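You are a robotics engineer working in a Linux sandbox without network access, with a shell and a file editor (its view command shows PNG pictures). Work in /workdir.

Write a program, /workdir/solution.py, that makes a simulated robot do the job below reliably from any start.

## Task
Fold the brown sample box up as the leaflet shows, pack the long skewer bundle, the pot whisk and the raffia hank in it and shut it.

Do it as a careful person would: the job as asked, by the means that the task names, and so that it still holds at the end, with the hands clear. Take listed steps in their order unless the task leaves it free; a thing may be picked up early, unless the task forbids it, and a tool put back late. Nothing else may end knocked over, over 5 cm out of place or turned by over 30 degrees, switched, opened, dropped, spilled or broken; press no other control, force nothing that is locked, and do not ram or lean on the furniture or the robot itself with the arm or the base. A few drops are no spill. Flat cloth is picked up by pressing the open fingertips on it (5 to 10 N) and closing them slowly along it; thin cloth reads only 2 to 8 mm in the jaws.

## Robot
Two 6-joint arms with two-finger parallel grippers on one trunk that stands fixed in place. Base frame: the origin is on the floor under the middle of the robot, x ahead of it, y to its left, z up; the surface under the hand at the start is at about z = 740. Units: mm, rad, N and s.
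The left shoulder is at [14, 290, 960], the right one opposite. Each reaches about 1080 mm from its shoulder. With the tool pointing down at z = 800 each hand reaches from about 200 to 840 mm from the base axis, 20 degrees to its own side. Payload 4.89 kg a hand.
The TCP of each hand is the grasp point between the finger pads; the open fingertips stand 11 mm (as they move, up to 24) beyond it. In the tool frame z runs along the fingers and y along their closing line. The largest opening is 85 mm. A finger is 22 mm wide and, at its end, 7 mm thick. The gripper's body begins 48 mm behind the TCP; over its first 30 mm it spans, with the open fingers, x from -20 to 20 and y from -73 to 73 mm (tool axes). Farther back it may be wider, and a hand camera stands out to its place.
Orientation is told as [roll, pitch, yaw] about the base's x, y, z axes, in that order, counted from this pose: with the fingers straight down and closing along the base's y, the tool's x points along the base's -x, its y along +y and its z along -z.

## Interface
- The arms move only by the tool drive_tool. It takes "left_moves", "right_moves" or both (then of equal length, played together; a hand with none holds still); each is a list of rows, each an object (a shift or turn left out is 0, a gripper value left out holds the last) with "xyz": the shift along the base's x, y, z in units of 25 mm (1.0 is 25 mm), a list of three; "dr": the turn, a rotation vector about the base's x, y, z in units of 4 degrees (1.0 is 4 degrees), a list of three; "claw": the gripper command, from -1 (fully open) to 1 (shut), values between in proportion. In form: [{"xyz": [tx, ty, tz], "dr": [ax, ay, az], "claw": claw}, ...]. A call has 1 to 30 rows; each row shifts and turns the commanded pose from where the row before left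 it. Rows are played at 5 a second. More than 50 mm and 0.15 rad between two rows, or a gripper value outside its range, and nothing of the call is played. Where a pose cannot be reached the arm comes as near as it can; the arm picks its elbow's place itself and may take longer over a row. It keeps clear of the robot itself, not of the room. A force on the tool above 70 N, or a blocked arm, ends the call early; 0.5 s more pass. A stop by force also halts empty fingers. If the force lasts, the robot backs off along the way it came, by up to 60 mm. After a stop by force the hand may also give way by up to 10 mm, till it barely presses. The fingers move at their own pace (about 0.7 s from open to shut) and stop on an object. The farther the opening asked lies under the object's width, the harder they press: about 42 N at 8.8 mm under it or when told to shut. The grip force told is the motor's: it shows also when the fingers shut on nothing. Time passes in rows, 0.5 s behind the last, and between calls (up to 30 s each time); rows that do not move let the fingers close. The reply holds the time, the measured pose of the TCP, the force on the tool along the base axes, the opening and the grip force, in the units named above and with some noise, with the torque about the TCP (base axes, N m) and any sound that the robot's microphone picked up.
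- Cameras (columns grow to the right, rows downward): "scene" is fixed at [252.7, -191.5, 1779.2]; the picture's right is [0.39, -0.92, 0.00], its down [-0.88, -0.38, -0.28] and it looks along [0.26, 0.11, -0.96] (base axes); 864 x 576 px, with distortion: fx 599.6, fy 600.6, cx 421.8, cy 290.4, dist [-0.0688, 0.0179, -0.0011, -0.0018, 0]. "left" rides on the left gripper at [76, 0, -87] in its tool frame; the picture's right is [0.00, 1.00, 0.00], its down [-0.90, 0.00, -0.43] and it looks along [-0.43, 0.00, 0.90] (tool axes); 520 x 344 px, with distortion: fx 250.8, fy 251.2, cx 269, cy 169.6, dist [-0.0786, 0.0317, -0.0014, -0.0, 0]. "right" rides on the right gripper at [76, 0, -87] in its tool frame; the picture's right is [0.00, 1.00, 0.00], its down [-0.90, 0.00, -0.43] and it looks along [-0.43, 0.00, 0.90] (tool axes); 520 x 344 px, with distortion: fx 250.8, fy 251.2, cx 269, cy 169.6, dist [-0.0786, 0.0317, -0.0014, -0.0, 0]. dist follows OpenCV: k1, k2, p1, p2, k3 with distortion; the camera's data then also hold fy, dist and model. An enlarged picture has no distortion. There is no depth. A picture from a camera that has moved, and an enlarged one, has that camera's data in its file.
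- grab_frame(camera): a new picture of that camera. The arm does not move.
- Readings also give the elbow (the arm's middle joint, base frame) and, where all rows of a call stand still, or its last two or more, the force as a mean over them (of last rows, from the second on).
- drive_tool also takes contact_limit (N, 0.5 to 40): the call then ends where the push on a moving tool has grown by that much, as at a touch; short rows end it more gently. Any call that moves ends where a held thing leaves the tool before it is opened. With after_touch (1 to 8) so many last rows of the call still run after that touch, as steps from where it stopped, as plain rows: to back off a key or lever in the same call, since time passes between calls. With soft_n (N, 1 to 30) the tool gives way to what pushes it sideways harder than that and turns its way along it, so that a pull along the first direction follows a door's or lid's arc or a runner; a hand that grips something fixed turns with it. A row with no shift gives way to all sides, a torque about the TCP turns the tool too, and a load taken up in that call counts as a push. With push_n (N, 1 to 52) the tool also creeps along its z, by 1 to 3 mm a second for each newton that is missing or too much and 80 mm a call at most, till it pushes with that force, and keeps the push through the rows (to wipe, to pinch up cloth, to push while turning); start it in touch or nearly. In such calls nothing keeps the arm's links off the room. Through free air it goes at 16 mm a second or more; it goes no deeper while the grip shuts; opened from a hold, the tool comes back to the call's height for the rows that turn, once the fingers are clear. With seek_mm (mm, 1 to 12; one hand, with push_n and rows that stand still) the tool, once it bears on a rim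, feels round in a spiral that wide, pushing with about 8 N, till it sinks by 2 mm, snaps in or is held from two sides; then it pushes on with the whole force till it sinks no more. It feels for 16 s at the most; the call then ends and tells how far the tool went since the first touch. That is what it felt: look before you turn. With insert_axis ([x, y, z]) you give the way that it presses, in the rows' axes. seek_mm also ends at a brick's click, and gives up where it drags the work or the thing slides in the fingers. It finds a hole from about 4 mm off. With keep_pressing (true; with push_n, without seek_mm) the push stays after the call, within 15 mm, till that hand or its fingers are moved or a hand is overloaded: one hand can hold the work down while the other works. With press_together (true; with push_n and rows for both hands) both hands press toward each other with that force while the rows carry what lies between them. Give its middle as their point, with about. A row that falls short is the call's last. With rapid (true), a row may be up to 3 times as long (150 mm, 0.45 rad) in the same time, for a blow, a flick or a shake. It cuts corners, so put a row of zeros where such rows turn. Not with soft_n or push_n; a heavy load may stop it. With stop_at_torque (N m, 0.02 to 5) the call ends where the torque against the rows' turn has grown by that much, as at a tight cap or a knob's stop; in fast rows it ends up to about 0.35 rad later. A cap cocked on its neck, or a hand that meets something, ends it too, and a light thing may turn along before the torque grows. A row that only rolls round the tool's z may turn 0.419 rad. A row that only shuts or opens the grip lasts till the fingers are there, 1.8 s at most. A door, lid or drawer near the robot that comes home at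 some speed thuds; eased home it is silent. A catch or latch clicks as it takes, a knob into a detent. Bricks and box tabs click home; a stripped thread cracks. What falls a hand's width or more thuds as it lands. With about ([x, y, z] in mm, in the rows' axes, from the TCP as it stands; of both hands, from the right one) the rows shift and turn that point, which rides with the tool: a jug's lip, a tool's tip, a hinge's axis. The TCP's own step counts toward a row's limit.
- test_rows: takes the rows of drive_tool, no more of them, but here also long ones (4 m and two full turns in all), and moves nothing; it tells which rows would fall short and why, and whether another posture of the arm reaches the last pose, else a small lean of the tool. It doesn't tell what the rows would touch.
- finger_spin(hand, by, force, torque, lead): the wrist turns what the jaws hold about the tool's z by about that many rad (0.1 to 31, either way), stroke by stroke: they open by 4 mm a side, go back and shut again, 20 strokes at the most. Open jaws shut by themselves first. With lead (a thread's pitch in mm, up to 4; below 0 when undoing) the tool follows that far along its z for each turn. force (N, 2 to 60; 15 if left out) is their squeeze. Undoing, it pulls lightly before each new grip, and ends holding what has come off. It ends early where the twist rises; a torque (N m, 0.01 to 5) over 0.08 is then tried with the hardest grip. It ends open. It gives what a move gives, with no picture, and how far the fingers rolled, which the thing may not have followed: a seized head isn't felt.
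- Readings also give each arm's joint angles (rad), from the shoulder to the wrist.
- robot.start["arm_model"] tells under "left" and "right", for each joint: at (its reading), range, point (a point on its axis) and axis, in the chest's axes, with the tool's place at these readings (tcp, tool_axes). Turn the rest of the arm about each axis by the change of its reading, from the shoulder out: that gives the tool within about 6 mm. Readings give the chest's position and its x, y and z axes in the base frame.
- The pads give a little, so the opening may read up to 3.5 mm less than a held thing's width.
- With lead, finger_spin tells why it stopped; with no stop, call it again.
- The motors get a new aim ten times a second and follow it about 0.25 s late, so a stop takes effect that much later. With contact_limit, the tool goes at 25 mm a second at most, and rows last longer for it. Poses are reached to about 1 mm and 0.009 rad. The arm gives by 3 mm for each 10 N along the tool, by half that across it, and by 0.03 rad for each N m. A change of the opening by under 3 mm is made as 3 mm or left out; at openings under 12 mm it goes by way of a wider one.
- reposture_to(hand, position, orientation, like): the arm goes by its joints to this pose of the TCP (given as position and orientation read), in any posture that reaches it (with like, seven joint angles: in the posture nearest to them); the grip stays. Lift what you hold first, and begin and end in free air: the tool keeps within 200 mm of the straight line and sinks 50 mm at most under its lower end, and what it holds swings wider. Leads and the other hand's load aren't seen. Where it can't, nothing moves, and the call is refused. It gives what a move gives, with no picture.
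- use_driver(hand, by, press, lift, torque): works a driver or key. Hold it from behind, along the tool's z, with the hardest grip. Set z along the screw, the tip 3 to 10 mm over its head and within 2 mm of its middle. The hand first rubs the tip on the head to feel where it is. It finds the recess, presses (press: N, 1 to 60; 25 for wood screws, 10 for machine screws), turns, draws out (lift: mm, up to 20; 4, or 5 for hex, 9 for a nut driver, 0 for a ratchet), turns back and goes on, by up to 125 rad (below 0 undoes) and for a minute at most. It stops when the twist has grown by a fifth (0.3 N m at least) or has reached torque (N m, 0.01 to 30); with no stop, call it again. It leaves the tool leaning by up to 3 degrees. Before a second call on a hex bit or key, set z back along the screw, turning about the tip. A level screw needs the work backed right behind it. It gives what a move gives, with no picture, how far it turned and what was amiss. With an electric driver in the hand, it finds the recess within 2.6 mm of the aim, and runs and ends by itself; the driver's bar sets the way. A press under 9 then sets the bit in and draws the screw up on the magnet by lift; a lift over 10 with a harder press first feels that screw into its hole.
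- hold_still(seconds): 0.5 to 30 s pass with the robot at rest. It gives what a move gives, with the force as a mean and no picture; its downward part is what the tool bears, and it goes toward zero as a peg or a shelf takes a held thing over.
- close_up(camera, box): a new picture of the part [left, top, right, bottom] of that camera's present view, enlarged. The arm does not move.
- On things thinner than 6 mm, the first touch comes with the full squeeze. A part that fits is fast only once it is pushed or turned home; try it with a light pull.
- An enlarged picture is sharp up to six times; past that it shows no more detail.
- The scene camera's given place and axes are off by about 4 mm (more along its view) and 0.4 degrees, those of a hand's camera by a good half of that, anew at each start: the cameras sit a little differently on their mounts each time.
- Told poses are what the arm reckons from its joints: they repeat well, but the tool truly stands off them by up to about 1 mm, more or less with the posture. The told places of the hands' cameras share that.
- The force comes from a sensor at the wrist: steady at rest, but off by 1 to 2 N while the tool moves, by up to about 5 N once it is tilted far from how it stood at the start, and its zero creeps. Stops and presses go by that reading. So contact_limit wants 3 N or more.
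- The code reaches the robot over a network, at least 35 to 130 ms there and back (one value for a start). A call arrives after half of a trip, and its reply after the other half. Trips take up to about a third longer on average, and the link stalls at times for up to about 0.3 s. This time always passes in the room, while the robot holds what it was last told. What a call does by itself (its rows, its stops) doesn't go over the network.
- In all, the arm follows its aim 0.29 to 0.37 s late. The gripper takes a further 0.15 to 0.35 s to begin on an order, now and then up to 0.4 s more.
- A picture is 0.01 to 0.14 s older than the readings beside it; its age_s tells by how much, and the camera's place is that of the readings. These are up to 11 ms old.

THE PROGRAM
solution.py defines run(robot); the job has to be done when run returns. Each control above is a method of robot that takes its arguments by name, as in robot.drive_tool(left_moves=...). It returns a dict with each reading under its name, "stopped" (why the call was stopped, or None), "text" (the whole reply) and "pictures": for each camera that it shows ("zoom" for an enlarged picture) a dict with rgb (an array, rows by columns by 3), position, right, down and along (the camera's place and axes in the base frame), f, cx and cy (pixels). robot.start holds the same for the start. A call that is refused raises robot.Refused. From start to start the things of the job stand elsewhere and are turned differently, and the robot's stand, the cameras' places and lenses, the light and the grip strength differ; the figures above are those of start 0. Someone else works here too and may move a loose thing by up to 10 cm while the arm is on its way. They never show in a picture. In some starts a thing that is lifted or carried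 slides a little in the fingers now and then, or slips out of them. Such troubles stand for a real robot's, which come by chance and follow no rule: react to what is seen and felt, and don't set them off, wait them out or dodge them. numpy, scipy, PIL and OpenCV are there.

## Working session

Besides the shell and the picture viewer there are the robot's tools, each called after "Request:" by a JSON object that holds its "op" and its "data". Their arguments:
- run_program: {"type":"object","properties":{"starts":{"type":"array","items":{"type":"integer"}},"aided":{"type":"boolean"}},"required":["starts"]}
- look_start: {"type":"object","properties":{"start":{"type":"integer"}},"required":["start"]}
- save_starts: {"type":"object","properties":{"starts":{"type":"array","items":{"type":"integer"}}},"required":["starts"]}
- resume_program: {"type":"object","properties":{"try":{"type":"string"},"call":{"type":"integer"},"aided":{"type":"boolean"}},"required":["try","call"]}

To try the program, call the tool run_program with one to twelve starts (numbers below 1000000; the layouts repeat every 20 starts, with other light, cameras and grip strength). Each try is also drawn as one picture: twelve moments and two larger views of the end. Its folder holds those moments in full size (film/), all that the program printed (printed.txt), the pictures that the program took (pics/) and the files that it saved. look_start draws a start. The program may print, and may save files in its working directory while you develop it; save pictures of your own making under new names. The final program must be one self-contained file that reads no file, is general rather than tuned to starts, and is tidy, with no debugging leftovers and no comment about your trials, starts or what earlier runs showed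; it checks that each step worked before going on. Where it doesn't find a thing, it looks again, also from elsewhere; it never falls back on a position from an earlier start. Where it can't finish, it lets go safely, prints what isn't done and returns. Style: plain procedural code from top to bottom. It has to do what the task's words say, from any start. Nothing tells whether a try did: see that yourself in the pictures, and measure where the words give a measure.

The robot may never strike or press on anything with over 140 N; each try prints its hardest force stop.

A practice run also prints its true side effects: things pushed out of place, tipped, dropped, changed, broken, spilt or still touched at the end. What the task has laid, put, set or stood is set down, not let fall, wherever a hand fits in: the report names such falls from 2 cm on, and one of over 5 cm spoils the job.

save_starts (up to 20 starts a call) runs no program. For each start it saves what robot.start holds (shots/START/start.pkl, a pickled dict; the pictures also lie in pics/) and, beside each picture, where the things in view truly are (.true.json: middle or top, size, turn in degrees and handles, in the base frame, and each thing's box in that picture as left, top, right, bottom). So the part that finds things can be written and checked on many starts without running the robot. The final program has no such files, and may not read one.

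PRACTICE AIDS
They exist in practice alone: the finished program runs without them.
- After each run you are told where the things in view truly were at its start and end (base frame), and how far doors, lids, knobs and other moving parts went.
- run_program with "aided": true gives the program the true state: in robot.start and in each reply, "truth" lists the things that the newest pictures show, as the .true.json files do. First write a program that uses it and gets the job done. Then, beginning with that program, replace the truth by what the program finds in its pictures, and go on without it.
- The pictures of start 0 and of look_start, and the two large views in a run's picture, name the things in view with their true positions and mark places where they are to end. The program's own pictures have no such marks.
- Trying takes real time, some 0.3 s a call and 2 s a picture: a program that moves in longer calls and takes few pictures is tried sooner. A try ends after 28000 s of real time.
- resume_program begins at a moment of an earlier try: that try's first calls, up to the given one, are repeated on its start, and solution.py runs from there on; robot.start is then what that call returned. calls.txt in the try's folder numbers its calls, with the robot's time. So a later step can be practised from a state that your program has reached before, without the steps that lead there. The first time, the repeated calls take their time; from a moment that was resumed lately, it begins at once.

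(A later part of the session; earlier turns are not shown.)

```bash
cd /workdir; awk '/checkpoint 10/{f=1} f' runs/051_start126/log.txt | cut -c1-260 | head -90
```

```text
== checkpoint 10 call 314 t=776.0
[315] hover:438 L(-10.1,319.7,279.9) F(0,0,-0) w85.1 R(0.3,-70.0,58.3) F(1,1,1) w0.0/32N |d -0.5,-1.4,-0.0 
  [316] LOCATE True 1.00 at 519.8,132.3,-2.0 err 0.4,1.3,0.0 
[317] guide_flap:1038 R(0.7,-69.8,41.9) F(1,1,1) w0.0/32N |d -0.4,-1.3,-0.0 
[318] keep_pressing:600 R(0.8,-69.5,40.1) F(-1,-2,21) w0.0/29N |d -0.4,-1.3,-0.0 
[319] push_back_wall_up:855 L(-0.5,258.5,84.8) F(-2,0,-0) w0.0/31N |d -0.4,-1.3,-0.0 
[320] push_back_wall_up:856 L(-0.1,75.8,96.3) F(-2,1,0) w0.0/29N |d -0.5,-1.3,-0.0 BW=87 LID=6
[321] shut_lid:1049 L(-0.8,63.1,95.8) F(-1,3,1) w0.0/29N |d -0.5,-1.3,-0.0 BW=91 LID=12
     horn F [-0. -1. 20.] at [  1.  -69.5  40.1]
[322] shut_lid:1049 L(-0.4,48.7,90.2) F(-0,3,1) w0.0/29N |d -0.2,-1.3,-0.0 NBE=95 LID=27
     horn F [-0. -1. 21.] at [  1.  -69.4  40.1]
[323] shut_lid:1049 L(-0.6,35.5,81.1) F(-1,3,1) w0.0/29N |d -0.2,-1.3,-0.0 NBE=96 LID=42
     horn F [-0. -1. 20.] at [  1.  -69.4  40.1]
[324] shut_lid:1049 L(-0.4,32.5,78.5) F(-4,13,15) w0.0/29N |d -0.2,-1.3,-0.0 NBE=103 LID=46
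     horn F [ 1. -1. 20.] at [  1.  -69.2  40.1]
[325] shut_lid:1049 L(0.3,30.1,78.3) F(-10,26,37) w0.0/29N |d 0.2,-3.3,-0.2 NBE=122 NW=82
     horn F [ 2. -3. 19.] at [  1.4 -70.   40.1]
[326] shut_lid:1049 L(3.6,23.3,78.3) F(-2,42,42) w0.0/29N |d 2.2,-9.3,-2.1 NBE=143 BW=93
     horn F [  1. -18.  21.] at [  1.6 -75.6  40.2]
[327] shut_lid:1049 L(5.2,18.2,78.8) F(-1,0,4) w0.0/31N |d 3.2,-17.3,-3.0 NBE=127 // stopped in row 3 (left hand): the force on the tool passed its limit at 75 N (the readings
TROUBLE stopped in row 3 (left hand): the force on the tool passed its limit at 75 N (the readings are from after the stop); the commanded pose is now the measured one
[328] withdraw:1100 L(5.1,19.1,228.5) F(-1,-0,-1) w0.0/31N |d 3.2,-17.3,-2.8 NS=89 NBE=91 BW=49
[329] withdraw:1100 R(2.0,-77.6,227.9) F(1,1,0) w0.0/32N |d 3.2,-17.3,-3.0 LID=22
[330] hover:438 L(-9.9,319.9,279.8) F(-0,-0,-1) w84.7 R(0.1,-68.6,57.1) F(1,1,1) w0.0/31N |d 3.2,-17.3,-2.8 
  [331] LOCATE False 0.30 at 519.8,132.3,-2.0 err -3.2,17.3,2.8 
[332] guide_flap:1038 R(0.1,-68.3,41.3) F(0,2,2) w0.0/29N |d 3.2,-17.3,-2.8 
[333] keep_pressing:600 R(-0.1,-68.6,6.0) F(-1,1,10) w0.0/32N |d 2.4,-27.3,-2.3 
TROUBLE the box cannot be held down
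[334] withdraw:1100 L(-10.8,319.7,310.4) F(-0,-0,-1) w84.7 |d 2.4,-27.3,-2.3 
[335] withdraw:1100 R(-0.6,-69.3,222.3) F(1,2,0) w0.0/32N |d 2.2,-27.3,-2.3 
[336] hover:438 L(-9.1,320.4,279.3) F(-0,-0,-0) w84.7 R(0.1,-68.5,57.1) F(1,1,1) w0.0/31N |d 2.4,-27.3,-2.3 
  [337] LOCATE False 0.32 at 519.8,132.3,-2.0 err -2.4,27.3,2.3 
[338] guide_flap:1038 R(0.5,-68.6,41.3) F(1,1,0) w0.0/32N |d 2.4,-27.3,-2.3 
[339] keep_pressing:600 R(0.1,-68.2,5.9) F(-0,1,21) w0.0/31N |d 2.4,-27.3,-2.3 
[340] push_back_wall_up:855 L(-0.3,258.7,84.8) F(-1,0,-1) w0.0/30N |d 2.4,-27.3,-2.3 
[341] push_back_wall_up:856 L(-0.0,75.8,95.6) F(-1,0,-0) w0.0/30N |d 2.5,-27.1,-2.3 BW=62 LID=24
[342] shut_lid:1049 L(-0.4,62.0,94.9) F(-1,1,-0) w0.0/30N |d 2.5,-27.1,-2.3 BW=69 LID=26
     horn F [ 0.  1. 21.] at [  0.2 -68.2   5.9]
[343] shut_lid:1049 L(0.5,48.0,89.5) F(-1,1,0) w0.0/30N |d 2.5,-27.1,-2.3 BW=76 LID=28
     horn F [ 0.  2. 20.] at [  0.2 -68.2   5.9]
[344] shut_lid:1049 L(-0.0,35.2,80.4) F(-1,1,0) w0.0/30N |d 2.5,-27.1,-2.3 BW=85 LID=30
     horn F [-0.  1. 21.] at [  0.2 -68.2   5.8]
[345] shut_lid:1049 L(0.8,30.5,76.1) F(-1,8,9) w0.0/29N |d 2.5,-27.1,-2.3 BW=91 LID=28
     horn F [-1. -2. 21.] at [ -0.2 -68.5   6. ]
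[346] shut_lid:1049 L(1.2,28.8,75.3) F(-8,20,28) w0.0/29N |d 2.5,-27.3,-2.3 NBE=103 FLA=62
     horn F [-1. -5. 21.] at [ -0.  -67.8   6.5]
[347] shut_lid:1049 L(2.5,22.9,74.0) F(-8,40,36) w0.0/29N |d 3.5,-31.3,-2.8 NBE=124 LID=32 FLA=51
     horn F [  1. -17.  20.] at [  1.4 -70.1   7.5]
[348] shut_lid:1049 L(3.3,7.1,69.2) F(-1,1,2) w0.0/29N |d 4.5,-48.4,-0.8 NBE=106 LID=36 FLA=-3 // stopped in row 3 (left hand): the force on the tool passed its limit at 74 N (the readings
TROUBLE stopped in row 3 (left hand): the force on the tool passed its limit at 74 N (the readings are from after the stop); the commanded pose is now the measured one
[349] withdraw:1100 L(2.5,7.0,230.6) F(-1,-1,-1) w0.0/30N |d 5.0,-56.5,0.1 NBE=89 BW=49 FLA=2
[350] withdraw:1100 R(3.3,-72.6,230.1) F(1,1,-0) w0.0/31N |d 5.2,-56.3,0.2 LID=22
```

```bash
cd /workdir; awk '/checkpoint 10/{f=1} f' runs/051_start130/log.txt | cut -c1-260 | head -40; cat src/e_pack.py
```

```text
== checkpoint 10 call 301 t=737.4
[302] hover:438 L(-9.9,319.5,280.4) F(-1,1,1) w84.8 R(0.6,-68.9,57.6) F(1,1,0) w0.0/24N |d -1.4,-1.6,0.1 
  [303] LOCATE True 1.00 at 515.0,149.5,-3.1 err 1.4,1.5,-0.1 
[304] guide_flap:1038 R(0.4,-69.1,41.9) F(1,0,0) w0.0/24N |d -1.4,-1.5,0.1 
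[305] keep_pressing:600 R(0.4,-68.2,40.8) F(-0,-2,20) w0.0/21N |d -1.4,-1.5,0.1 
[306] push_back_wall_up:855 L(0.1,259.1,82.1) F(0,-0,0) w0.0/25N |d -1.4,-1.5,0.1 
[307] push_back_wall_up:856 L(0.5,76.7,96.8) F(1,2,1) w0.0/21N |d -1.3,-1.5,0.2 BW=86 LID=6
[308] shut_lid:1049 L(0.3,62.8,95.7) F(1,3,0) w0.0/21N |d -1.3,-1.5,0.2 BW=91 LID=12
     horn F [-0. -2. 20.] at [  0.5 -68.2  40.8]
[309] shut_lid:1049 L(0.5,48.4,90.3) F(1,4,2) w0.0/21N |d -1.3,-1.5,0.2 FBE=94 LID=27
     horn F [-0. -2. 20.] at [  0.5 -68.1  40.8]
[310] shut_lid:1049 L(0.4,35.6,81.4) F(-0,3,2) w0.0/21N |d -1.3,-1.5,0.2 LID=42
     horn F [ 0. -2. 20.] at [  0.5 -68.1  40.8]
[311] shut_lid:1049 L(0.7,28.3,73.7) F(1,1,2) w0.0/22N |d -1.3,-1.5,0.2 LID=52
     horn F [-0. -2. 19.] at [  0.5 -68.1  40.8]
[312] shut_lid:1049 L(0.4,25.1,69.0) F(-5,11,13) w0.0/21N |d -1.3,-1.5,0.2 LID=58 FLA=68
     horn F [ 0. -5. 20.] at [  0.6 -68.9  40.8]
[313] shut_lid:1049 L(1.7,19.3,69.9) F(-5,31,25) w0.0/21N |d -0.0,-5.5,-0.0 FBE=117 FLA=72
     horn F [  1. -17.  20.] at [  0.9 -72.   40.8]
[314] shut_lid:1049 L(2.1,18.5,71.0) F(-2,1,3) w0.0/22N |d -0.0,-7.5,-0.0 FBE=102 FLA=74 // stopped in row 3 (right hand): the force on the tool passed its limit at 70 N (the reading
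TROUBLE stopped in row 3 (right hand): the force on the tool passed its limit at 70 N (the readings are from after the stop); the commanded pose is now the measured one
[315] withdraw:1100 L(1.9,18.9,229.3) F(-0,1,-0) w0.0/24N |d -0.8,-8.7,-0.0 FBE=92 BW=49 FLA=71
[316] withdraw:1100 R(1.3,-72.6,227.7) F(2,-1,0) w0.0/24N |d -1.0,-8.5,-0.0 LID=28
[317] hover:438 L(-10.1,319.7,279.8) F(-1,0,-0) w85.2 R(0.5,-68.1,57.8) F(2,-1,1) w0.0/24N |d -0.8,-8.7,-0.0 
  [318] LOCATE False 0.28 at 515.0,149.5,-3.1 err 0.8,8.7,0.0 
[319] guide_flap:1038 R(0.4,-68.8,43.0) F(1,-1,4) w0.0/21N |d -0.8,-8.7,-0.0 
[320] keep_pressing:600 R(0.5,-68.6,42.7) F(0,-1,19) w0.0/21N |d -0.6,-8.7,0.0 
[321] push_back_wall_up:855 L(-0.3,258.7,82.1) F(0,-1,0) w0.0/16N |d -0.6,-8.7,0.0 
[322] push_back_wall_up:856 L(0.1,76.0,96.3) F(-0,1,1) w0.0/19N |d -0.3,-8.5,0.2 BW=65 LID=33
[323] shut_lid:1049 L(0.3,62.2,95.3) F(-0,1,0) w0.0/21N |d -0.3,-8.5,0.2 BW=73 LID=35
     horn F [-0. -3. 19.] at [  0.5 -68.4  42.6]
[324] shut_lid:1049 L(0.3,47.5,89.4) F(0,1,1) w0.0/16N |d -0.3,-8.5,0.2 BW=80 LID=39
     horn F [-0. -3. 19.] at [  0.5 -68.4  42.6]
[325] shut_lid:1049 L(0.7,35.1,80.9) F(0,2,1) w0.0/19N |d -0.3,-8.5,0.2 BW=87 LID=43
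     horn F [-0. -3. 19.] at [  0.5 -68.4  42.6]
[326] shut_lid:1049 L(0.6,28.3,72.8) F(-0,3,1) w0.0/21N |d -0.0,-8.5,-0.0 BW=91 LID=49
     horn F [-0. -3. 19.] at [  0.5 -68.4  42.6]
[327] shut_lid:1049 L(0.5,26.0,70.6) F(-4,13,18) w0.0/21N |d -0.0,-8.5,-0.0 LID=52 FLA=69
     horn F [ 1. -5. 20.] at [  0.6 -68.7  42.8]
[328] shut_lid:1049 L(1.8,20.9,71.1) F(-7,35,29) w0.0/21N |d 0.3,-13.5,-0.2 FBE=118 LID=50 FLA=72


# ---------------------------------------------------------------- packing

# For each of the goods: its width where it is gripped, its lane in the box (v), and its coloured stretches
# (from, to, width) along its length. The first colour tells it from everything else.
GOODS = {
    'skewer bundle': (23, -35.5, {'red': [(-55, -43, 22), (-6, 6, 22), (43, 55, 22)], 'straw': [(-80, 80, 23)]}),
    'pot whisk': (22, 4, {'blue': [(-73, -35, 18)], 'straw': [(-35, 20, 19), (20, 73, 28)],
                            'streaky': [(-35, 20, 19), (20, 73, 28)]}),
    'raffia hank': (28, 39.5, {'yellow': [(-70, -17, 28), (17, 70, 28)]}),
}
CARRY = 54  # the fingertips' height at which the goods just clear the walls


def colours(view):
    """How much each pixel of a view looks like each of the goods' colours, from 0 to 1."""
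    def ramp(values, low, high):
        return np.clip((values - low) / (high - low), 0, 1)

    red, green, blue = cv2.split(cv2.GaussianBlur(view['rgb'], (0, 0), 0.7))
    total = red + green + blue + 20
    rosy, golden = (red - green) / total, (green - blue) / total
    grain = cv2.GaussianBlur(np.abs(total / cv2.medianBlur(total, 5) - 1), (0, 0), 2)
    straw = ramp(golden, 0.02, 0.05) * ramp(np.abs(rosy - golden + 0.01), 0.07, 0.03)
    return {'red': ramp(rosy - golden, 0.14, 0.2), 'yellow': ramp(golden - rosy, 0.06, 0.12),
            'blue': ramp(-golden, 0.088, 0.11), 'straw': straw, 'streaky': straw * ramp(grain, 0.01, 0.03)}


def stencil(stretches, angle, cell, against):
    """Weights that count a colour for the stretches, turned by the angle, and against the strip around them."""
    grid = np.arange(-(90 // cell), 90 // cell + 1) * cell
    x, y = np.meshgrid(grid, grid, indexing='ij')
    length, across = x * cos(angle) + y * sin(angle), y * cos(angle) - x * sin(angle)
    beyond = np.min([np.maximum(np.abs(length - (start + end) / 2) - (end - start) / 2, np.abs(across) - width / 2)
                     for start, end, width in stretches], axis=0)
    inside = np.clip(0.5 - beyond / cell, 0, 1)
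    around = np.clip(0.5 - (np.abs(beyond - 6) - 4) / cell, 0, 1)
    return (inside / inside.sum() - against * around / around.sum()).astype(np.float32)


def spot_good(view, name, place, reach, height=19.):
    """The place and heading of one of the goods, if the view shows it within reach of the place."""
    images, pattern = colours(view), GOODS[name][2]
    angles = np.arange(0, 360, 5)
    for cell in (3, 1):
        offsets = np.arange(-((reach + 90) // cell), (reach + 90) // cell + 1) * cell
        maps = {colour: from_above(view, images[colour], place[0] + offsets, place[1] + offsets, height)
                for colour in pattern}
        found = []
        for angle in angles:
            key, *others = [cv2.matchTemplate(maps[colour], stencil(pattern[colour], angle, cell, against),
                                              cv2.TM_CCORR).clip(0) for colour, against in zip(pattern, (3, 1, 1))]
            _, score, _, (column, row) = cv2.minMaxLoc(key * (1 + sum(others)))
            found.append((score, key[row, column], angle, row + 90 // cell, column + 90 // cell))
        _, certainty, angle, row, column = max(found)
        place = np.array([place[0] + offsets[row], place[1] + offsets[column], TABLE])
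        angles, reach = angle + np.arange(-6, 7), 8
    return (place, angle) if certainty > 0.4 else None


def in_box_axes(point):
    return rot(UP, -box['yaw']) @ (point - at(0, 0, 0))


def in_lane(name, spot):
    u, v, _ = in_box_axes(spot[0])
    return abs(u) < 22 and -18 < v - GOODS[name][1] < 10 and abs(wrap(2 * (spot[1] - box['yaw']))) < 20


def seek_good(name):
    """Look for one of the goods from one place after another."""
    for x, y, height in ((310, -270, 480), (330, -30, 480), (450, -450, 420), (480, -150, 400), (350, -250, 330)):
        travel({'right': camera_at(np.array([x, y, TABLE + height]), 180)})
        spot = spot_good(snap('right'), name, (x + 200, y), 330)
        if spot:
            return spot
    raise Trouble(f'the {name} cannot be found')


def holding(name):
    return abs(reading('right', 'opening') - GOODS[name][0]) < 11 and reading('right', 'finger_force') > 10


def pick(name, spot):
    """Line up over one of the goods, look again and lift it. Returns whether it is in the fingers."""
    def above(z, opening):
        return tip(spot[0] + UP * z, upright(195 + wrap(2 * (spot[1] - 195)) / 2), opening)

    for _ in range(3):
        before = above(170, 85.)
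        travel({'right': before})
        spot = spot_good(snap('right'), name, spot[0], 120)
        if not spot:
            return False
        if np.linalg.norm(above(170, 85.)[0] - before[0]) < 15:
            break
    width = GOODS[name][0]
    opening = width + (8 if np.all(np.abs(in_box_axes(spot[0])[:2]) < (110, 66)) else 24)
    travel({'right': above(70, opening)})
    move('right', above(7, opening), step=5, contact_limit=8)
    grip = *above(max(7, height_of('right')), width)[:2], 0.
    move('right', *[grip] * 7)
    if not holding(name):
        move('right', *[shifted('right', 0, opening)] * 3)
    move('right', shifted('right', UP * (CARRY - 7)), step=10)
    return holding(name)


def set_down(name, place, axes):
    """Lower what is held until it rests and let it go, unless it rests on something high. Returns whether it did."""
    move('right', tip(place + UP * 2, axes), step=4, contact_limit=8)
    if holding(name) and height_of('right') > 20:
        move('right', tip(place + UP * CARRY, axes), step=10)
        return False
    move('right', *[shifted('right', UP, GOODS[name][0] + 5)] * 5)
    move('right', shifted('right', UP * 60), step=12)
    return True


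def put_in(name):
    """Carry what is held to its lane, and back to where it came from if there is no room."""
    def lane(u=0.):
        return at(u, GOODS[name][1], 0)

    home, home_axes = fingertips('right') * (1, 1, 0) + UP * TABLE, state['right'][1]
    for _ in range(2):
        locate([snap('left')])
        move('right', tip(lane() + UP * CARRY, orient((-1, 0))), step=20, turn=6)
    if not holding(name):
        return
    spot = spot_good(snap('right'), name, lane(), 45, CARRY + 7)
    place = lane(-in_box_axes(spot[0])[0] if spot else 0)
    move('right', tip(place + UP * CARRY, orient((-1, 0))), step=10)
    if not set_down(name, place, orient((-1, 0))):
        move('right', tip(home + UP * CARRY, home_axes), step=20, turn=6)
        set_down(name, home, home_axes)


def pack():
    """Lay the goods side by side in the box, in their order, until one look shows each in its lane."""
    for _ in range(12):
        hover('right', lambda: tip(at(0, 0, 190), orient((-1, 0)), 85.))
        view = snap('right')
        spots = {name: spot_good(view, name, at(0, 0, 0), 130) for name in GOODS}
        left_out = [name for name, spot in spots.items() if not (spot and in_lane(name, spot))]
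        if not left_out:
            return
        name = left_out[0]
        if pick(name, spots[name] or seek_good(name)):
            put_in(name)
    raise Trouble('the goods do not all lie in the box')


# ---------------------------------------------------------------- shutting

def guide_flap():
    """Stand the right hand on the front wall like a shoehorn: it holds the box, and the flap slides in along it."""
    def pose(z=60):
        return tip(at(0, -59, z), orient((0, -1), (0, -14)), x=-10.5)

    hover('right', pose)
    move('right', pose(44), step=3)
    keep_pressing('right', 20)


def shut_lid():
    guesses = [{'back wall': wall, 'lid': lid} for wall, lids in ((88, (92, 84, 76, 66, 55)), (65, (0, 25, 45, 65)),
                                                                   (45, (0, 15, 30, 45))) for lid in lids]
    for _ in range(4):
        if box['back wall'] + box['lid'] < 160:
            guide_flap()
            push_back_wall_up()
            move('left', *[behind_lid(90, a, 62, 1) for a in (15, 30, 45, 55, 65, 72, 78, 86) if a > box['lid']], step=5)
            move('right', shifted('right', UP * 12), shifted('right', along(0, -25, 22)), step=4)
            state['right'] = measured('right')
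            travel({'right': aside('right')})
        else:
            hover('left', lambda: behind_lid(90, 60, 62))
        move('left', *[behind_lid(90, 92, 62, 4)] * 15, step=5)
        went_home = height_of('left') < 44
        move('left', shifted('left', UP * 30), step=5)
        look('left', 0, guesses, 300)
        if went_home and box['back wall'] > 80 and box['back wall'] + box['lid'] > 173:
            return
    raise Trouble('the lid does not stay shut')
```

```bash
cd /workdir; cat src/a_core.py src/f_run.py
```

```text
"""Fold the brown sample box, pack the three goods in it and shut it.

Lengths are in mm and angles in degrees. The box's own axes start on the table under the
middle of its base: u runs along its length, v toward the lid and z up.
A hand's pose is (place of the TCP, tool axes, opening).
"""
import math

import cv2
import numpy as np
from scipy.optimize import least_squares
from scipy.spatial.transform import Rotation

UP = np.array([0., 0., 1.])
TOOL_DOWN = np.diag([-1., 1., -1.])
SIDE = {'left': 1, 'right': -1}
OTHER = {'left': 'right', 'right': 'left'}
TABLE = 740.0
CARD = 3.0

# The flat blank. Each panel has its parent, a point on its crease, the way away from that
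# crease, and its outline.
BASE = [(-111.5, -69), (111.5, -69), (111.5, 69), (-111.5, 69)]
PANELS = {
    'front wall': ('base', (0, -69), (0, -1), [(-113, -69), (113, -69), (113, -107.2), (-113, -107.2)]),
    'wall top': ('front wall', (0, -107.2), (0, -1), [(-109, -107.2), (109, -107.2), (109, -113.7), (-109, -113.7)]),
    'inner wall': ('wall top', (0, -113.7), (0, -1), [(-109, -113.7), (109, -113.7), (106, -150.5), (-106, -150.5)]),
    'back wall': ('base', (0, 69), (0, 1), [(-113, 69), (113, 69), (113, 107.1), (-113, 107.1)]),
    'lid': ('back wall', (0, 107.1), (0, 1), [(-107, 107.1), (107, 107.1), (107, 235), (-107, 235)]),
    'flap': ('lid', (0, 235), (0, 1), [(-102, 235), (102, 235), (91, 265), (-91, 265)]),
}
END = {1: 'far', -1: 'near'}
for sign, end in END.items():
    for name, parent, crease, away, outline in (
            ('side', 'base', (111.5, 0), (1, 0), [(111.5, -66), (149.8, -66), (149.8, 66), (111.5, 66)]),
            ('front ear', end + ' side', (0, -65.8), (0, -1),
             [(114.3, -65.8), (147.8, -65.8), (147.8, -114.5), (114.3, -114.5)]),
            ('back ear', end + ' side', (0, 65.8), (0, 1),
             [(114.3, 65.8), (147.8, 65.8), (147.8, 91), (137.8, 111), (114.3, 111)]),
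            ('wing', 'lid', (107, 0), (1, 0),
             [(107, 113), (113, 114), (120, 119.5), (127, 128.5), (137, 146), (137, 217), (107, 229)])):
        mirror = np.array([sign, 1])
        PANELS[f'{end} {name}'] = (parent, crease * mirror, away * mirror, outline * mirror)
PIECES = [('base', BASE)] + [(name, panel[3]) for name, panel in PANELS.items()] + [
    ('inner wall', [(44 * sign, -150.5), (79 * sign, -150.5), (78 * sign, -153.3), (45 * sign, -153.3)])
    for sign in END]
SLABS = [(name, np.array([(u, v, z) for z in (0, CARD) for u, v in outline], float)) for name, outline in PIECES]

state = {}  # the robot, its last reply, the hands' commanded poses and what has been measured
box = {}    # the box's x, y and yaw, and how far each panel is folded


class Trouble(Exception):
    """A step could not be done."""


# ---------------------------------------------------------------- geometry

def unit(vector):
    return np.asarray(vector, float) / np.linalg.norm(vector)


def sin(angle):
    return math.sin(math.radians(angle))


def cos(angle):
    return math.cos(math.radians(angle))


def wrap(angle):
    return (angle + 180) % 360 - 180


def heading(vector):
    return math.degrees(math.atan2(vector[1], vector[0]))


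def rot(axis, angle):
    return cv2.Rodrigues(unit(axis) * math.radians(angle))[0]


def along(u, v, z=0., pose=box):
    """A direction in the box's axes, in the base frame."""
    return rot(UP, pose['yaw']) @ np.array([u, v, z], float)


def at(u, v, z, pose=box):
    """A point in the box's axes, in the base frame."""
    return np.array([pose['x'], pose['y'], TABLE]) + along(u, v, z, pose)


def panel_frames(pose):
    """The turn and shift that take each panel from the flat blank to where it is now."""
    frames = {'base': (rot(UP, pose['yaw']), at(0, 0, 0, pose))}
    for name, (parent, crease, away, _) in PANELS.items():
        turn, shift = frames[parent]
        fold = rot((away[1], -away[0], 0), pose[name])
        crease = np.array([*crease, CARD / 2])
        frames[name] = (turn @ fold, shift + turn @ (crease - fold @ crease))
    return frames


def upright(camera_heading):
    """Tool axes with the fingers down and the camera on that side of them."""
    return rot(UP, camera_heading - 180) @ TOOL_DOWN


def orient(camera, lean=(0, 0), pose=box):
    """Tool axes from the camera's side and the lean of the tool's top, both in the box's axes."""
    axes = upright(heading(along(*camera, pose=pose)))
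    lean = along(*lean, pose=pose)
    return rot(np.cross(UP, lean), np.linalg.norm(lean)) @ axes if lean.any() else axes


def finger_reach(opening):
    """How far the fingertips stand beyond the TCP."""
    return math.sqrt(57.5 ** 2 - (opening / 2 - 5.5) ** 2) - 33


def tip(point, axes, opening=0., x=0., y=0.):
    """The pose that puts the fingertips' middle, or the spot x, y from it in tool axes, at the point."""
    return point - axes @ np.array([x, y, finger_reach(opening)]), axes, opening


# ---------------------------------------------------------------- moving

def reading(hand, name):
    return np.array(state['reply'][f'{hand}_{name}'])


def measured(hand):
    axes = Rotation.from_euler('xyz', reading(hand, 'orientation')).as_matrix() @ TOOL_DOWN
    return reading(hand, 'position') + UP * state['rise'][hand], axes, state[hand][2]


def fingertips(hand):
    place, axes, opening = measured(hand)
    return place + axes[:, 2] * finger_reach(opening)


def pace(paths, step, turn):
    """Cut the hands' paths, which have equally many poses, into rows that each hand plays in time."""
    now = {hand: state[hand] for hand in paths}
    rows = []
    for goals in zip(*paths.values()):
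        legs = {hand: (goal[0] - now[hand][0], Rotation.from_matrix(goal[1] @ now[hand][1].T).as_rotvec(),
                       goal[2] - now[hand][2]) for hand, goal in zip(paths, goals)}
        count = max(1, *(math.ceil(max(np.linalg.norm(shift) / step, np.linalg.norm(spin) / math.radians(turn)) - 1e-6)
                         for shift, spin, _ in legs.values()))
        for _ in range(count):
            row = {}
            for hand, (shift, spin, widen) in legs.items():
                place, axes, opening = now[hand]
                now[hand] = (place + shift / count, cv2.Rodrigues(spin / count)[0] @ axes, opening + widen / count)
                row[hand] = ({'xyz': (shift / count / 25).tolist(), 'dr': (np.degrees(spin) / count / 4).tolist(),
                              'claw': float(np.clip(1 - now[hand][2] / 42.5, -1, 1))}, now[hand])
            rows.append(row)
    return rows


def drive(paths, step=45., turn=8.3, **options):
    """Play a list of poses for each hand named. Returns whether a touch ended it early."""
    rows = pace(paths, step, turn)
    for first in range(0, len(rows), 30):
        batch = rows[first:first + 30]
        moves = {hand + '_moves': [row[hand][0] for row in batch] for hand in paths}
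        reply = state['reply'] = state['robot'].drive_tool(**moves, **options)
        state['clicks'] += sum(line.count('click') for line in reply['text'].splitlines() if line.startswith('heard'))
        state.update({hand: batch[-1][hand][1] for hand in paths})
        state.update({hand: measured(hand) for hand in paths if f'{hand} hand out of reach' in reply['text']})
        if not reply['stopped']:
            continue
        state.update({hand: measured(hand) for hand in SIDE})
        if 'left the tool' in reply['stopped']:
            done = first + int(reply['stopped'].split('row ')[1].split()[0]) - 1
            rest = {hand: [row[hand][1] for row in rows[done:]] for hand in paths}
            return drive(rest, step * 1.01, turn * 1.01, **options)
        if 'contact_limit' in options:
            return True
        raise Trouble(reply['stopped'])
    return False


def move(hand, *poses, **options):
    return drive({hand: poses}, **options)


def shifted(hand, shift, opening=None):
    place, axes, now = state[hand]
    return place + shift, axes, now if opening is None else opening


def wrist_heading(hand, axes):
    """The side that the camera is on, counted through the middle of the wrist's range."""
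    middle = 185 - 30 * SIDE[hand]
    tilt = np.cross(axes[:, 2], -UP)
    if tilt.any():
        axes = rot(tilt, math.degrees(math.atan2(np.linalg.norm(tilt), -axes[2, 2]))) @ axes
    return middle + wrap(heading(axes[:, 0]) - middle)


def way_over(hand, goal, height):
    """The poses that take a hand up, across with its fingertips at least that high, and down to the goal."""
    place, axes, opening = state[hand]
    level = TABLE + height + finger_reach(0)
    start = place + UP * max(0, level - place[2])
    finish = goal[0] + UP * max(0, level - goal[0][2])
    first, last = wrist_heading(hand, axes), wrist_heading(hand, goal[1])
    half = upright((first + last) / 2) if abs(first - last) > 120 else \
        cv2.Rodrigues(cv2.Rodrigues(goal[1] @ axes.T)[0] / 2)[0] @ axes
    return [(start, axes, opening), ((start + finish) / 2, half, goal[2]), (finish, *goal[1:]), goal]


def arrived(hand, goal):
    place, axes, _ = measured(hand)
    return np.linalg.norm(place - goal[0]) < 2.5 and np.linalg.norm(axes - goal[1]) < 0.04


def travel(goals, height=90):
    """Take each hand named over the work to a goal in free air."""
    for _ in range(2):
        drive({hand: way_over(hand, goal, height) for hand, goal in goals.items()})
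        if all(arrived(hand, goal) for hand, goal in goals.items()):
            return
        state.update({hand: measured(hand) for hand in goals})
    raise Trouble('a hand cannot get to where it is needed')


def own_side(hand):
    """The camera's side, in the box's axes, that keeps it away from the other hand."""
    return 0, SIDE[hand]


def aside(hand):
    """A pose clear of the work, from which the hand's camera sees the box."""
    return tip(at(-10, 50 + 270 * SIDE[hand], 280), orient(own_side(hand)), 85.)


def height_of(hand):
    return fingertips(hand)[2] - TABLE


# ---------------------------------------------------------------- the job

STEPS = (
    ('lay the flat box square', lay_square),
    ('fold up the far side', fold_side, 1),
    ('fold up the near side', fold_side, -1),
    ('turn in the front ears', fold_ears, 'right', 'front'),
    ('fold and lock the front wall', fold_front),
    ('turn in the back ears', fold_ears, 'left', 'back'),
    ('fold the far wing', fold_wing, 'left', 1),
    ('fold the near wing', fold_wing, 'right', -1),
    ('fold the flap', fold_flap),
    ('raise the back wall', raise_back),
    ('pack the goods', pack),
    ('shut the lid', shut_lid),
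)


def begin(robot):
    state.update(robot=robot, reply=robot.start, clicks=0, rise=dict.fromkeys(SIDE, 0.),
                 mount=dict.fromkeys(SIDE, np.zeros(6)), gain=dict.fromkeys(SIDE, 1.))
    box.update(dict.fromkeys(PANELS, 0.), x=0., y=0., yaw=0.)
    for hand in SIDE:
        state[hand] = (None, None, min(85., float(reading(hand, 'opening'))))
        state[hand] = measured(hand)


def withdraw():
    """Set down and let go of whatever is held, and take both hands up out of the work."""
    for hand in SIDE:
        try:
            opening = float(reading(hand, 'opening'))
            if opening > 1.5 and reading(hand, 'finger_force') > 10:
                if opening > 12:
                    move(hand, shifted(hand, UP * (5 - height_of(hand))), step=4, contact_limit=6)
                move(hand, *[shifted(hand, 0, min(85., opening + 10))] * 5)
            move(hand, shifted(hand, UP * max(30, 230 - height_of(hand))), step=12)
        except (Trouble, state['robot'].Refused) as trouble:
            print(f'The {hand} hand was stopped on its way up: {trouble}')
        state[hand] = measured(hand)


def attempt(what, step, *arguments):
    """Do a step, and begin it afresh if it goes wrong. Returns whether it is done."""
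    for _ in range(3):
        try:
            step(*arguments)
            return True
        except (Trouble, state['robot'].Refused) as trouble:
            print(f'Could not {what}: {trouble}')
            withdraw()
    return False


def run(robot):
    begin(robot)
    for index, step in enumerate(STEPS):
        if not attempt(*step):
            print('Not done: ' + '; '.join(what for what, *_ in STEPS[index:]) + '.')
            return
    print('The box is folded, packed and shut.')
```

```bash
cd /workdir; cat src/d_fold.py
```

```text
# ---------------------------------------------------------------- folding

def resting(point, axes):
    """The pose of a shut, leaning hand whose fingertips' lowest corner is level with the point."""
    return tip(point + UP * (10.5 * abs(axes[2, 0]) + 6 * abs(axes[2, 1])), axes)


def keep_pressing(hand, force):
    """Press down until the hand is next moved. A loaded arm tends forward, so it draws back a little as it presses."""
    rows = [{}] * 4 + [{'xyz': [-force / 2400, 0, 0]}] * 4 + [{}] * 3
    state['reply'] = state['robot'].drive_tool(**{hand + '_moves': rows}, push_n=force, insert_axis=[0, 0, -1],
                                               keep_pressing=True)
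    state[hand] = measured(hand)
    if reading(hand, 'contact_force')[2] < force / 2:
        raise Trouble('the box cannot be held down')


def hold_down(hand, u, v, force):
    """Pin the card to the table there, leaning away from the other hand."""
    def pose(z=50):
        return resting(at(u, v, z), orient(own_side(hand), (0, 28 * SIDE[hand])))

    hover(hand, pose)
    move(hand, pose(CARD), step=5, contact_limit=8)
    if height_of(hand) > 14:
        raise Trouble('something is in the way of the holding hand')
    keep_pressing(hand, force)


def let_go(hand):
    move(hand, shifted(hand, UP * 30), step=6)
    state[hand] = measured(hand)


def pad_poses(crease, away, camera):
    """Poses for the pad of the open hand's outer finger, by its way inward from a crease and its height."""
    axes = orient(camera, 5 * np.array(away))
    outer = np.sign(axes[:, 1] @ along(*away))

    def pad(inward, z, opening=70.):
        return tip(at(*(crease - inward * np.array(away)), z), axes, opening, y=outer * opening / 2)
    return pad


def prise(hand, pad, length, angle):
    """Push on the edge of a flat panel and take it up in an arc, so that it stays off the table."""
    def edge(a, push):
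        return pad(push - length * cos(a), length * sin(a) - 1.5)

    travel({hand: pad(-length - 7, 8)})
    unloaded = reading(hand, 'contact_force')
    move(hand, edge(0, -6), edge(0, 11), step=3)
    felt = (unloaded - reading(hand, 'contact_force')) @ unit(pad(1, 0)[0] - pad(0, 0)[0])
    push = 11 + np.clip((20 - felt) / 1.8, -4, 4)
    move(hand, *[edge(a, push) for a in np.linspace(0, angle, 6)], step=3)
    move(hand, edge(angle - 8, 2), edge(angle / 2, -5), pad(-length - 7, 6), step=6)


def fold_over(hand, pad, length, radius, top, press, dwell):
    """Get the pad under a raised panel, fold it over to the top angle and keep it there for dwell rows."""
    def edge(a, push, below):
        return pad(push - length * cos(a), max(1, length * sin(a) - 1.5 - below))

    def face(a, push=0):
        return pad(-radius * cos(a) - (1.5 - push) * sin(a), 1.5 + radius * sin(a) - (1.5 - push) * cos(a), 30.)

    move(hand, edge(0, -3, 0), edge(0, 8, 0), *[edge(a, 8, 4.5) for a in np.linspace(12, 45, 5)],
         edge(60, 6, 6), edge(75, 6, 6), step=4)
    arc = np.linspace(90, top, int((top - 90) / 15) + 2)
    move(hand, face(80, 3), *[face(a, np.interp(a, (top - 30, top), (3, press))) for a in arc],
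         *[face(top, press)] * dwell, step=5)
    move(hand, *[face(a) for a in arc[::-1]], face(55, -3), pad(-length * cos(55) - 6, length + 15, 30.), step=12)


def fold_up(hand, name, crease, length, least, passes, guesses, back=110):
    """Fold a panel until it stays up by the least angle. Card springs back, so each pass (top angle, press, dwell)
    goes well beyond it."""
    away = PANELS[name][2]
    passes = list(passes)
    look(hand, crease[1], guesses, back)
    for _ in range(4):
        if box[name] >= least:
            break
        pad = pad_poses(crease, away, own_side(hand) if away[0] else (-1, 0))
        if box[name] < 12:
            prise(hand, pad, length, 45)
        else:
            travel({hand: pad(-length - 7, 6)})
        if box[name] > least - 15 and len(passes) > 1:
            passes.pop(0)
        fold_over(hand, pad, length, 0.79 * length, *passes[0])
        look(hand, crease[1], guesses, back)
    if box[name] < least:
        raise Trouble(f'the {name} does not stay up')
    let_go(OTHER[hand])


def fold_side(sign):
    end = END[sign]
    guesses = [{f'{end} side': a, f'{end} front ear': ears, f'{end} back ear': ears}
               for a in range(0, 110, 5) for ears in (0, -20, -40) if a > 60 or not ears]
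    hold_down('right', -45 * sign, -8, 42)
    fold_up('left', f'{end} side', (111.5 * sign, 0), 38.3, 84, [(162, 12, 12), (162, 12, 3)], guesses)


def fold_ear(hand, sign, which):
    """Sweep an ear round with the inner finger, and pinch it to its wall so that it stays turned in."""
    name = f'{END[sign]} {which} ear'
    facing = PANELS[name][2][1]
    for _ in range(3):
        if box[name] > 45:
            break
        axes = orient(own_side(hand))
        inner = np.sign(axes[:, 1] @ along(-sign, 0))

        def pad(inward, behind, opening, z=13):
            return tip(at(sign * (111.5 - inward), facing * (65.8 - behind), z), axes, opening, y=inner * opening / 2)

        travel({hand: pad(-42, 4, 16)})
        move(hand, pad(-34, -16, 20), pad(-20, -30, 34), pad(-6, -33, 46), pad(10, -30, 50), pad(22, -20, 40),
             pad(26, -8, 33), pad(26, 0, 31), step=7)
        move(hand, pad(25, 10, 27), pad(20, 22, 22), pad(12, 26, 14), pad(5.5, 26, 7), step=3)
        move(hand, pad(14, 26, 16), pad(22, 20, 24), pad(26, 8, 28), pad(26, -8, 31), pad(26, -18, 34), step=5)
        move(hand, pad(26, -18, 34, 55), step=10)
        look(hand, 60 * facing, [{name: a} for a in (90, 30, 0, -20, -40)])
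    if box[name] < 45:
        raise Trouble(f'the {name} does not stay in')
    box[name] = 90.


def fold_ears(hand, which):
    hold_down(OTHER[hand], 0, 18 - 36 * SIDE[hand], 25)
    look(hand)
    for sign in END:
        fold_ear(hand, sign, which)
    let_go(OTHER[hand])


def roll_front():
    """Lift the front wall upright and bend its top in, after which both stay half folded."""
    pad = pad_poses((0, -69), (0, -1), (-1, 0))

    def ramp(v, z, lean, opening=70.):
        return tip(at(0, v, z), orient((-1, 0), (0, -lean)), opening, y=-opening / 2)

    def arc(a, lean, opening=70.):
        return ramp(-69 - 68 * cos(a), 1.5 + 68 * sin(a), lean, opening)

    def over(a, radius=31):
        return pad(1.5 + radius * sin(a) - 1.5 * cos(a), 39.7 + radius * cos(a) + 1.5 * sin(a), 30.)

    travel({'right': ramp(-164, 14, 44)})
    move('right', ramp(-162, 6, 44), ramp(-145, 6, 44), arc(10, 44), arc(25, 44), step=5)
    move('right', arc(40, 40), arc(55, 32, 60), arc(70, 24, 50), arc(85, 14, 40), arc(100, 5, 30), step=7)
    move('right', *[over(a) for a in (40, 65, 90, 105)], *[over(120)] * 22, step=4)
    move('right', over(90), over(60, 33), over(30, 40), pad(-25, 95, 30.), step=10)


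def tuck_front():
    """With one finger on the front wall, swing the inner wall down with the other till its tabs find the slots."""
    def span(outer, inner):
        gap = np.subtract(inner, outer)
        opening = np.linalg.norm(gap)
        return tip(at(-61, *outer), orient((-1, 0), (0, -heading(gap))), opening, y=-opening / 2)

    def squeeze(v, z, lean, opening, asked):
        return *tip(at(-61, v, z), orient((-1, 0), (0, lean)), opening, y=opening / 2)[:2], asked

    travel({'right': span((-140, 60), (-110, 89))})
    move('right', span((-135, 34), (-105, 65)), step=20)
    move('right', span((-100, 35), (-68, 67)), span((-71, 32), (-38.5, 62.5)), span((-70.5, 31), (-33.5, 53)),
         span((-70, 28), (-30.5, 38.2)), span((-70, 23), (-32, 26)), span((-70, 16), (-37, 16)),
         span((-70, 10), (-45, 10)), step=3, turn=5)
    for stage in ((-44, 6, 0, 28, 28), (-46, 5, 8, 27, 27), (-55, 5, 12, 22, 0), (-61, 6, 12, 16, 0),
                  (-62, 8, 6, 12, 0), (-62, 9, 0, 10, 0), (-62, -7, 0, 10, 0)):
        move('right', *[squeeze(*stage)] * 2, step=3)
    move('right', *[shifted('right', 0, 30.)] * 3)
    move('right', shifted('right', UP * 65), step=10)


def press_front(u):
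    """Press the front wall's top down, which drives the tabs home."""
    axes = orient((-1, 0))
    travel({'right': tip(at(u, -64, 50), axes)})
    move('right', *[tip(at(u, -64, 27.5), axes)] * 3, step=2)
    move('right', tip(at(u, -64, 60), axes), step=8)


def fold_front():
    names = 'front wall', 'wall top', 'inner wall'
    guesses = [dict(zip(names, (wall, top, inner))) for wall in (90, 52, 0, 15, 30, 42, 62, 72)
               for top in (56, 0, 20, 40) for inner in (0, 30, 65) if top > 20 or not inner]
    places = [-20, 50, -60]
    hold_down('left', 0, 54, 42)
    look('right', -40, guesses, 220)
    for _ in range(12):
        wall, top = box['front wall'], box['wall top'] + box['inner wall']
        if wall + top < 10:
            prise('right', pad_poses((0, -107.2), (0, -1), (-1, 0)), 43.3, 55)
        elif wall < 35 or top < 38:
            roll_front()
        elif wall < 78:
            state['clicks'] = 0
            tuck_front()
        elif places:
            press_front(places.pop(0))
        look('right', -40, guesses, 220 if wall + top < 10 else 20)
        if box['front wall'] >= 78:
            box.update(dict.fromkeys(names, 90.))
            look('right', -40, back=20)
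            if len(places) < 3 and state['clicks'] >= 2:
                return let_go('left')
    raise Trouble('the front wall is not locked')


def fold_wing(hand, sign):
    """Turn up a wing while the lid still lies on the table, where it can be held."""
    name = f'{END[sign]} wing'
    hold_down(OTHER[hand], -62 * sign, 175 - 20 * SIDE[hand], 42)
    fold_up(hand, name, (107 * sign, 181), 30, 85, [(157, 3, 15), (160, 5, 10)],
            [{name: a} for a in range(0, 110, 5)], 150 - 40 * SIDE[hand])


def fold_flap():
    """Leave the flap short of square, so that its spring later holds the lid shut."""
    hold_down('right', 0, 128, 42)
    fold_up('left', 'flap', (0, 235), 30, 72, [(138, 1.5, 15), (143, 1.5, 15), (148, 1.5, 15)],
            [{'flap': a} for a in range(0, 110, 5)], -90)


def lid_point(wall, lid, radius):
    """The v and z of a point that far out on the lid, with the back wall and the lid at those angles."""
    return (69 + 38.2 * cos(wall) + radius * cos(wall + lid), 1.5 + 38.2 * sin(wall) + radius * sin(wall + lid))


def behind_lid(wall, lid, radius, push=0.):
    """The pose that lays the left hand's shut fingertips against the lid's outer face."""
    axes = orient((0, 1), (0, np.interp(wall + lid, (60, 120, 155), (45, 26, 18))))
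    outward = along(0, sin(wall + lid), -cos(wall + lid))
    return tip(at(0, *lid_point(wall, lid, radius)) + outward * (1.5 - push), axes,
               x=-10.5 * np.clip(8 * outward @ axes[:, 0], -1, 1))


def lift_by_flap():
    """Lift the lid by its flap, after which the back wall keeps it far enough up for a finger to get under it."""
    def grip(wall, beyond, opening):
        v, z = lid_point(wall, 0, 128)
        slope = wall + min(box['flap'], 80)
        axes = orient((-1, 0), (0, 90 - slope + wall / 8))
        return tip(at(0, v + beyond * cos(slope), z + beyond * sin(slope)), axes, opening)

    travel({'left': grip(0, 45, 30.)})
    move('left', grip(0, 12, 30.), *[grip(0, 12, 0.)] * 6, step=8)
    if reading('left', 'opening') > 1.5:
        move('left', *[grip(a, 12, 0.) for a in (10, 20, 30, 40, 50, 58, 58, 58, 58, 40, 28)], step=15)
        move('left', grip(28, 12, 30.), grip(28, 14, 30.), grip(28, 50, 30.), step=8)
    else:
        move('left', grip(0, 12, 30.), grip(0, 45, 30.), step=8)


def push_back_wall_up():
    """Come behind the lid and push it on until the back wall stands upright."""
    wall, lid = min(box['back wall'], 70), max(box['back wall'] + box['lid'] - min(box['back wall'], 70), 0)
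    walls = np.linspace(wall + 5, 90, 6)
    clear = max(wall - 10, 7)
    travel({'left': behind_lid(clear, lid, 165)}, 215)
    move('left', behind_lid(clear, lid, 113), *[behind_lid(a, lid, np.interp(a, (45, 90), (113, 62)), 1) for a in walls],
         step=10)


def raise_back():
    guesses = [{'back wall': a, 'lid': 0} for a in range(0, 70, 4)]
    hold_down('right', 0, -18, 25)
    look('left', 150, guesses)
    for _ in range(5):
        if box['back wall'] > 30:
            return let_go('right')
        if box['back wall'] < 10:
            lift_by_flap()
        else:
            push_back_wall_up()
            move('left', *[behind_lid(a, 0, radius) for a, radius in ((76, 78), (60, 95), (45, 113), (28, 113), (28, 165))],
                 step=12)
        travel({'left': shifted('left', UP * 130)})
        look('left', 150, guesses)
    raise Trouble('the back wall does not come up')
```

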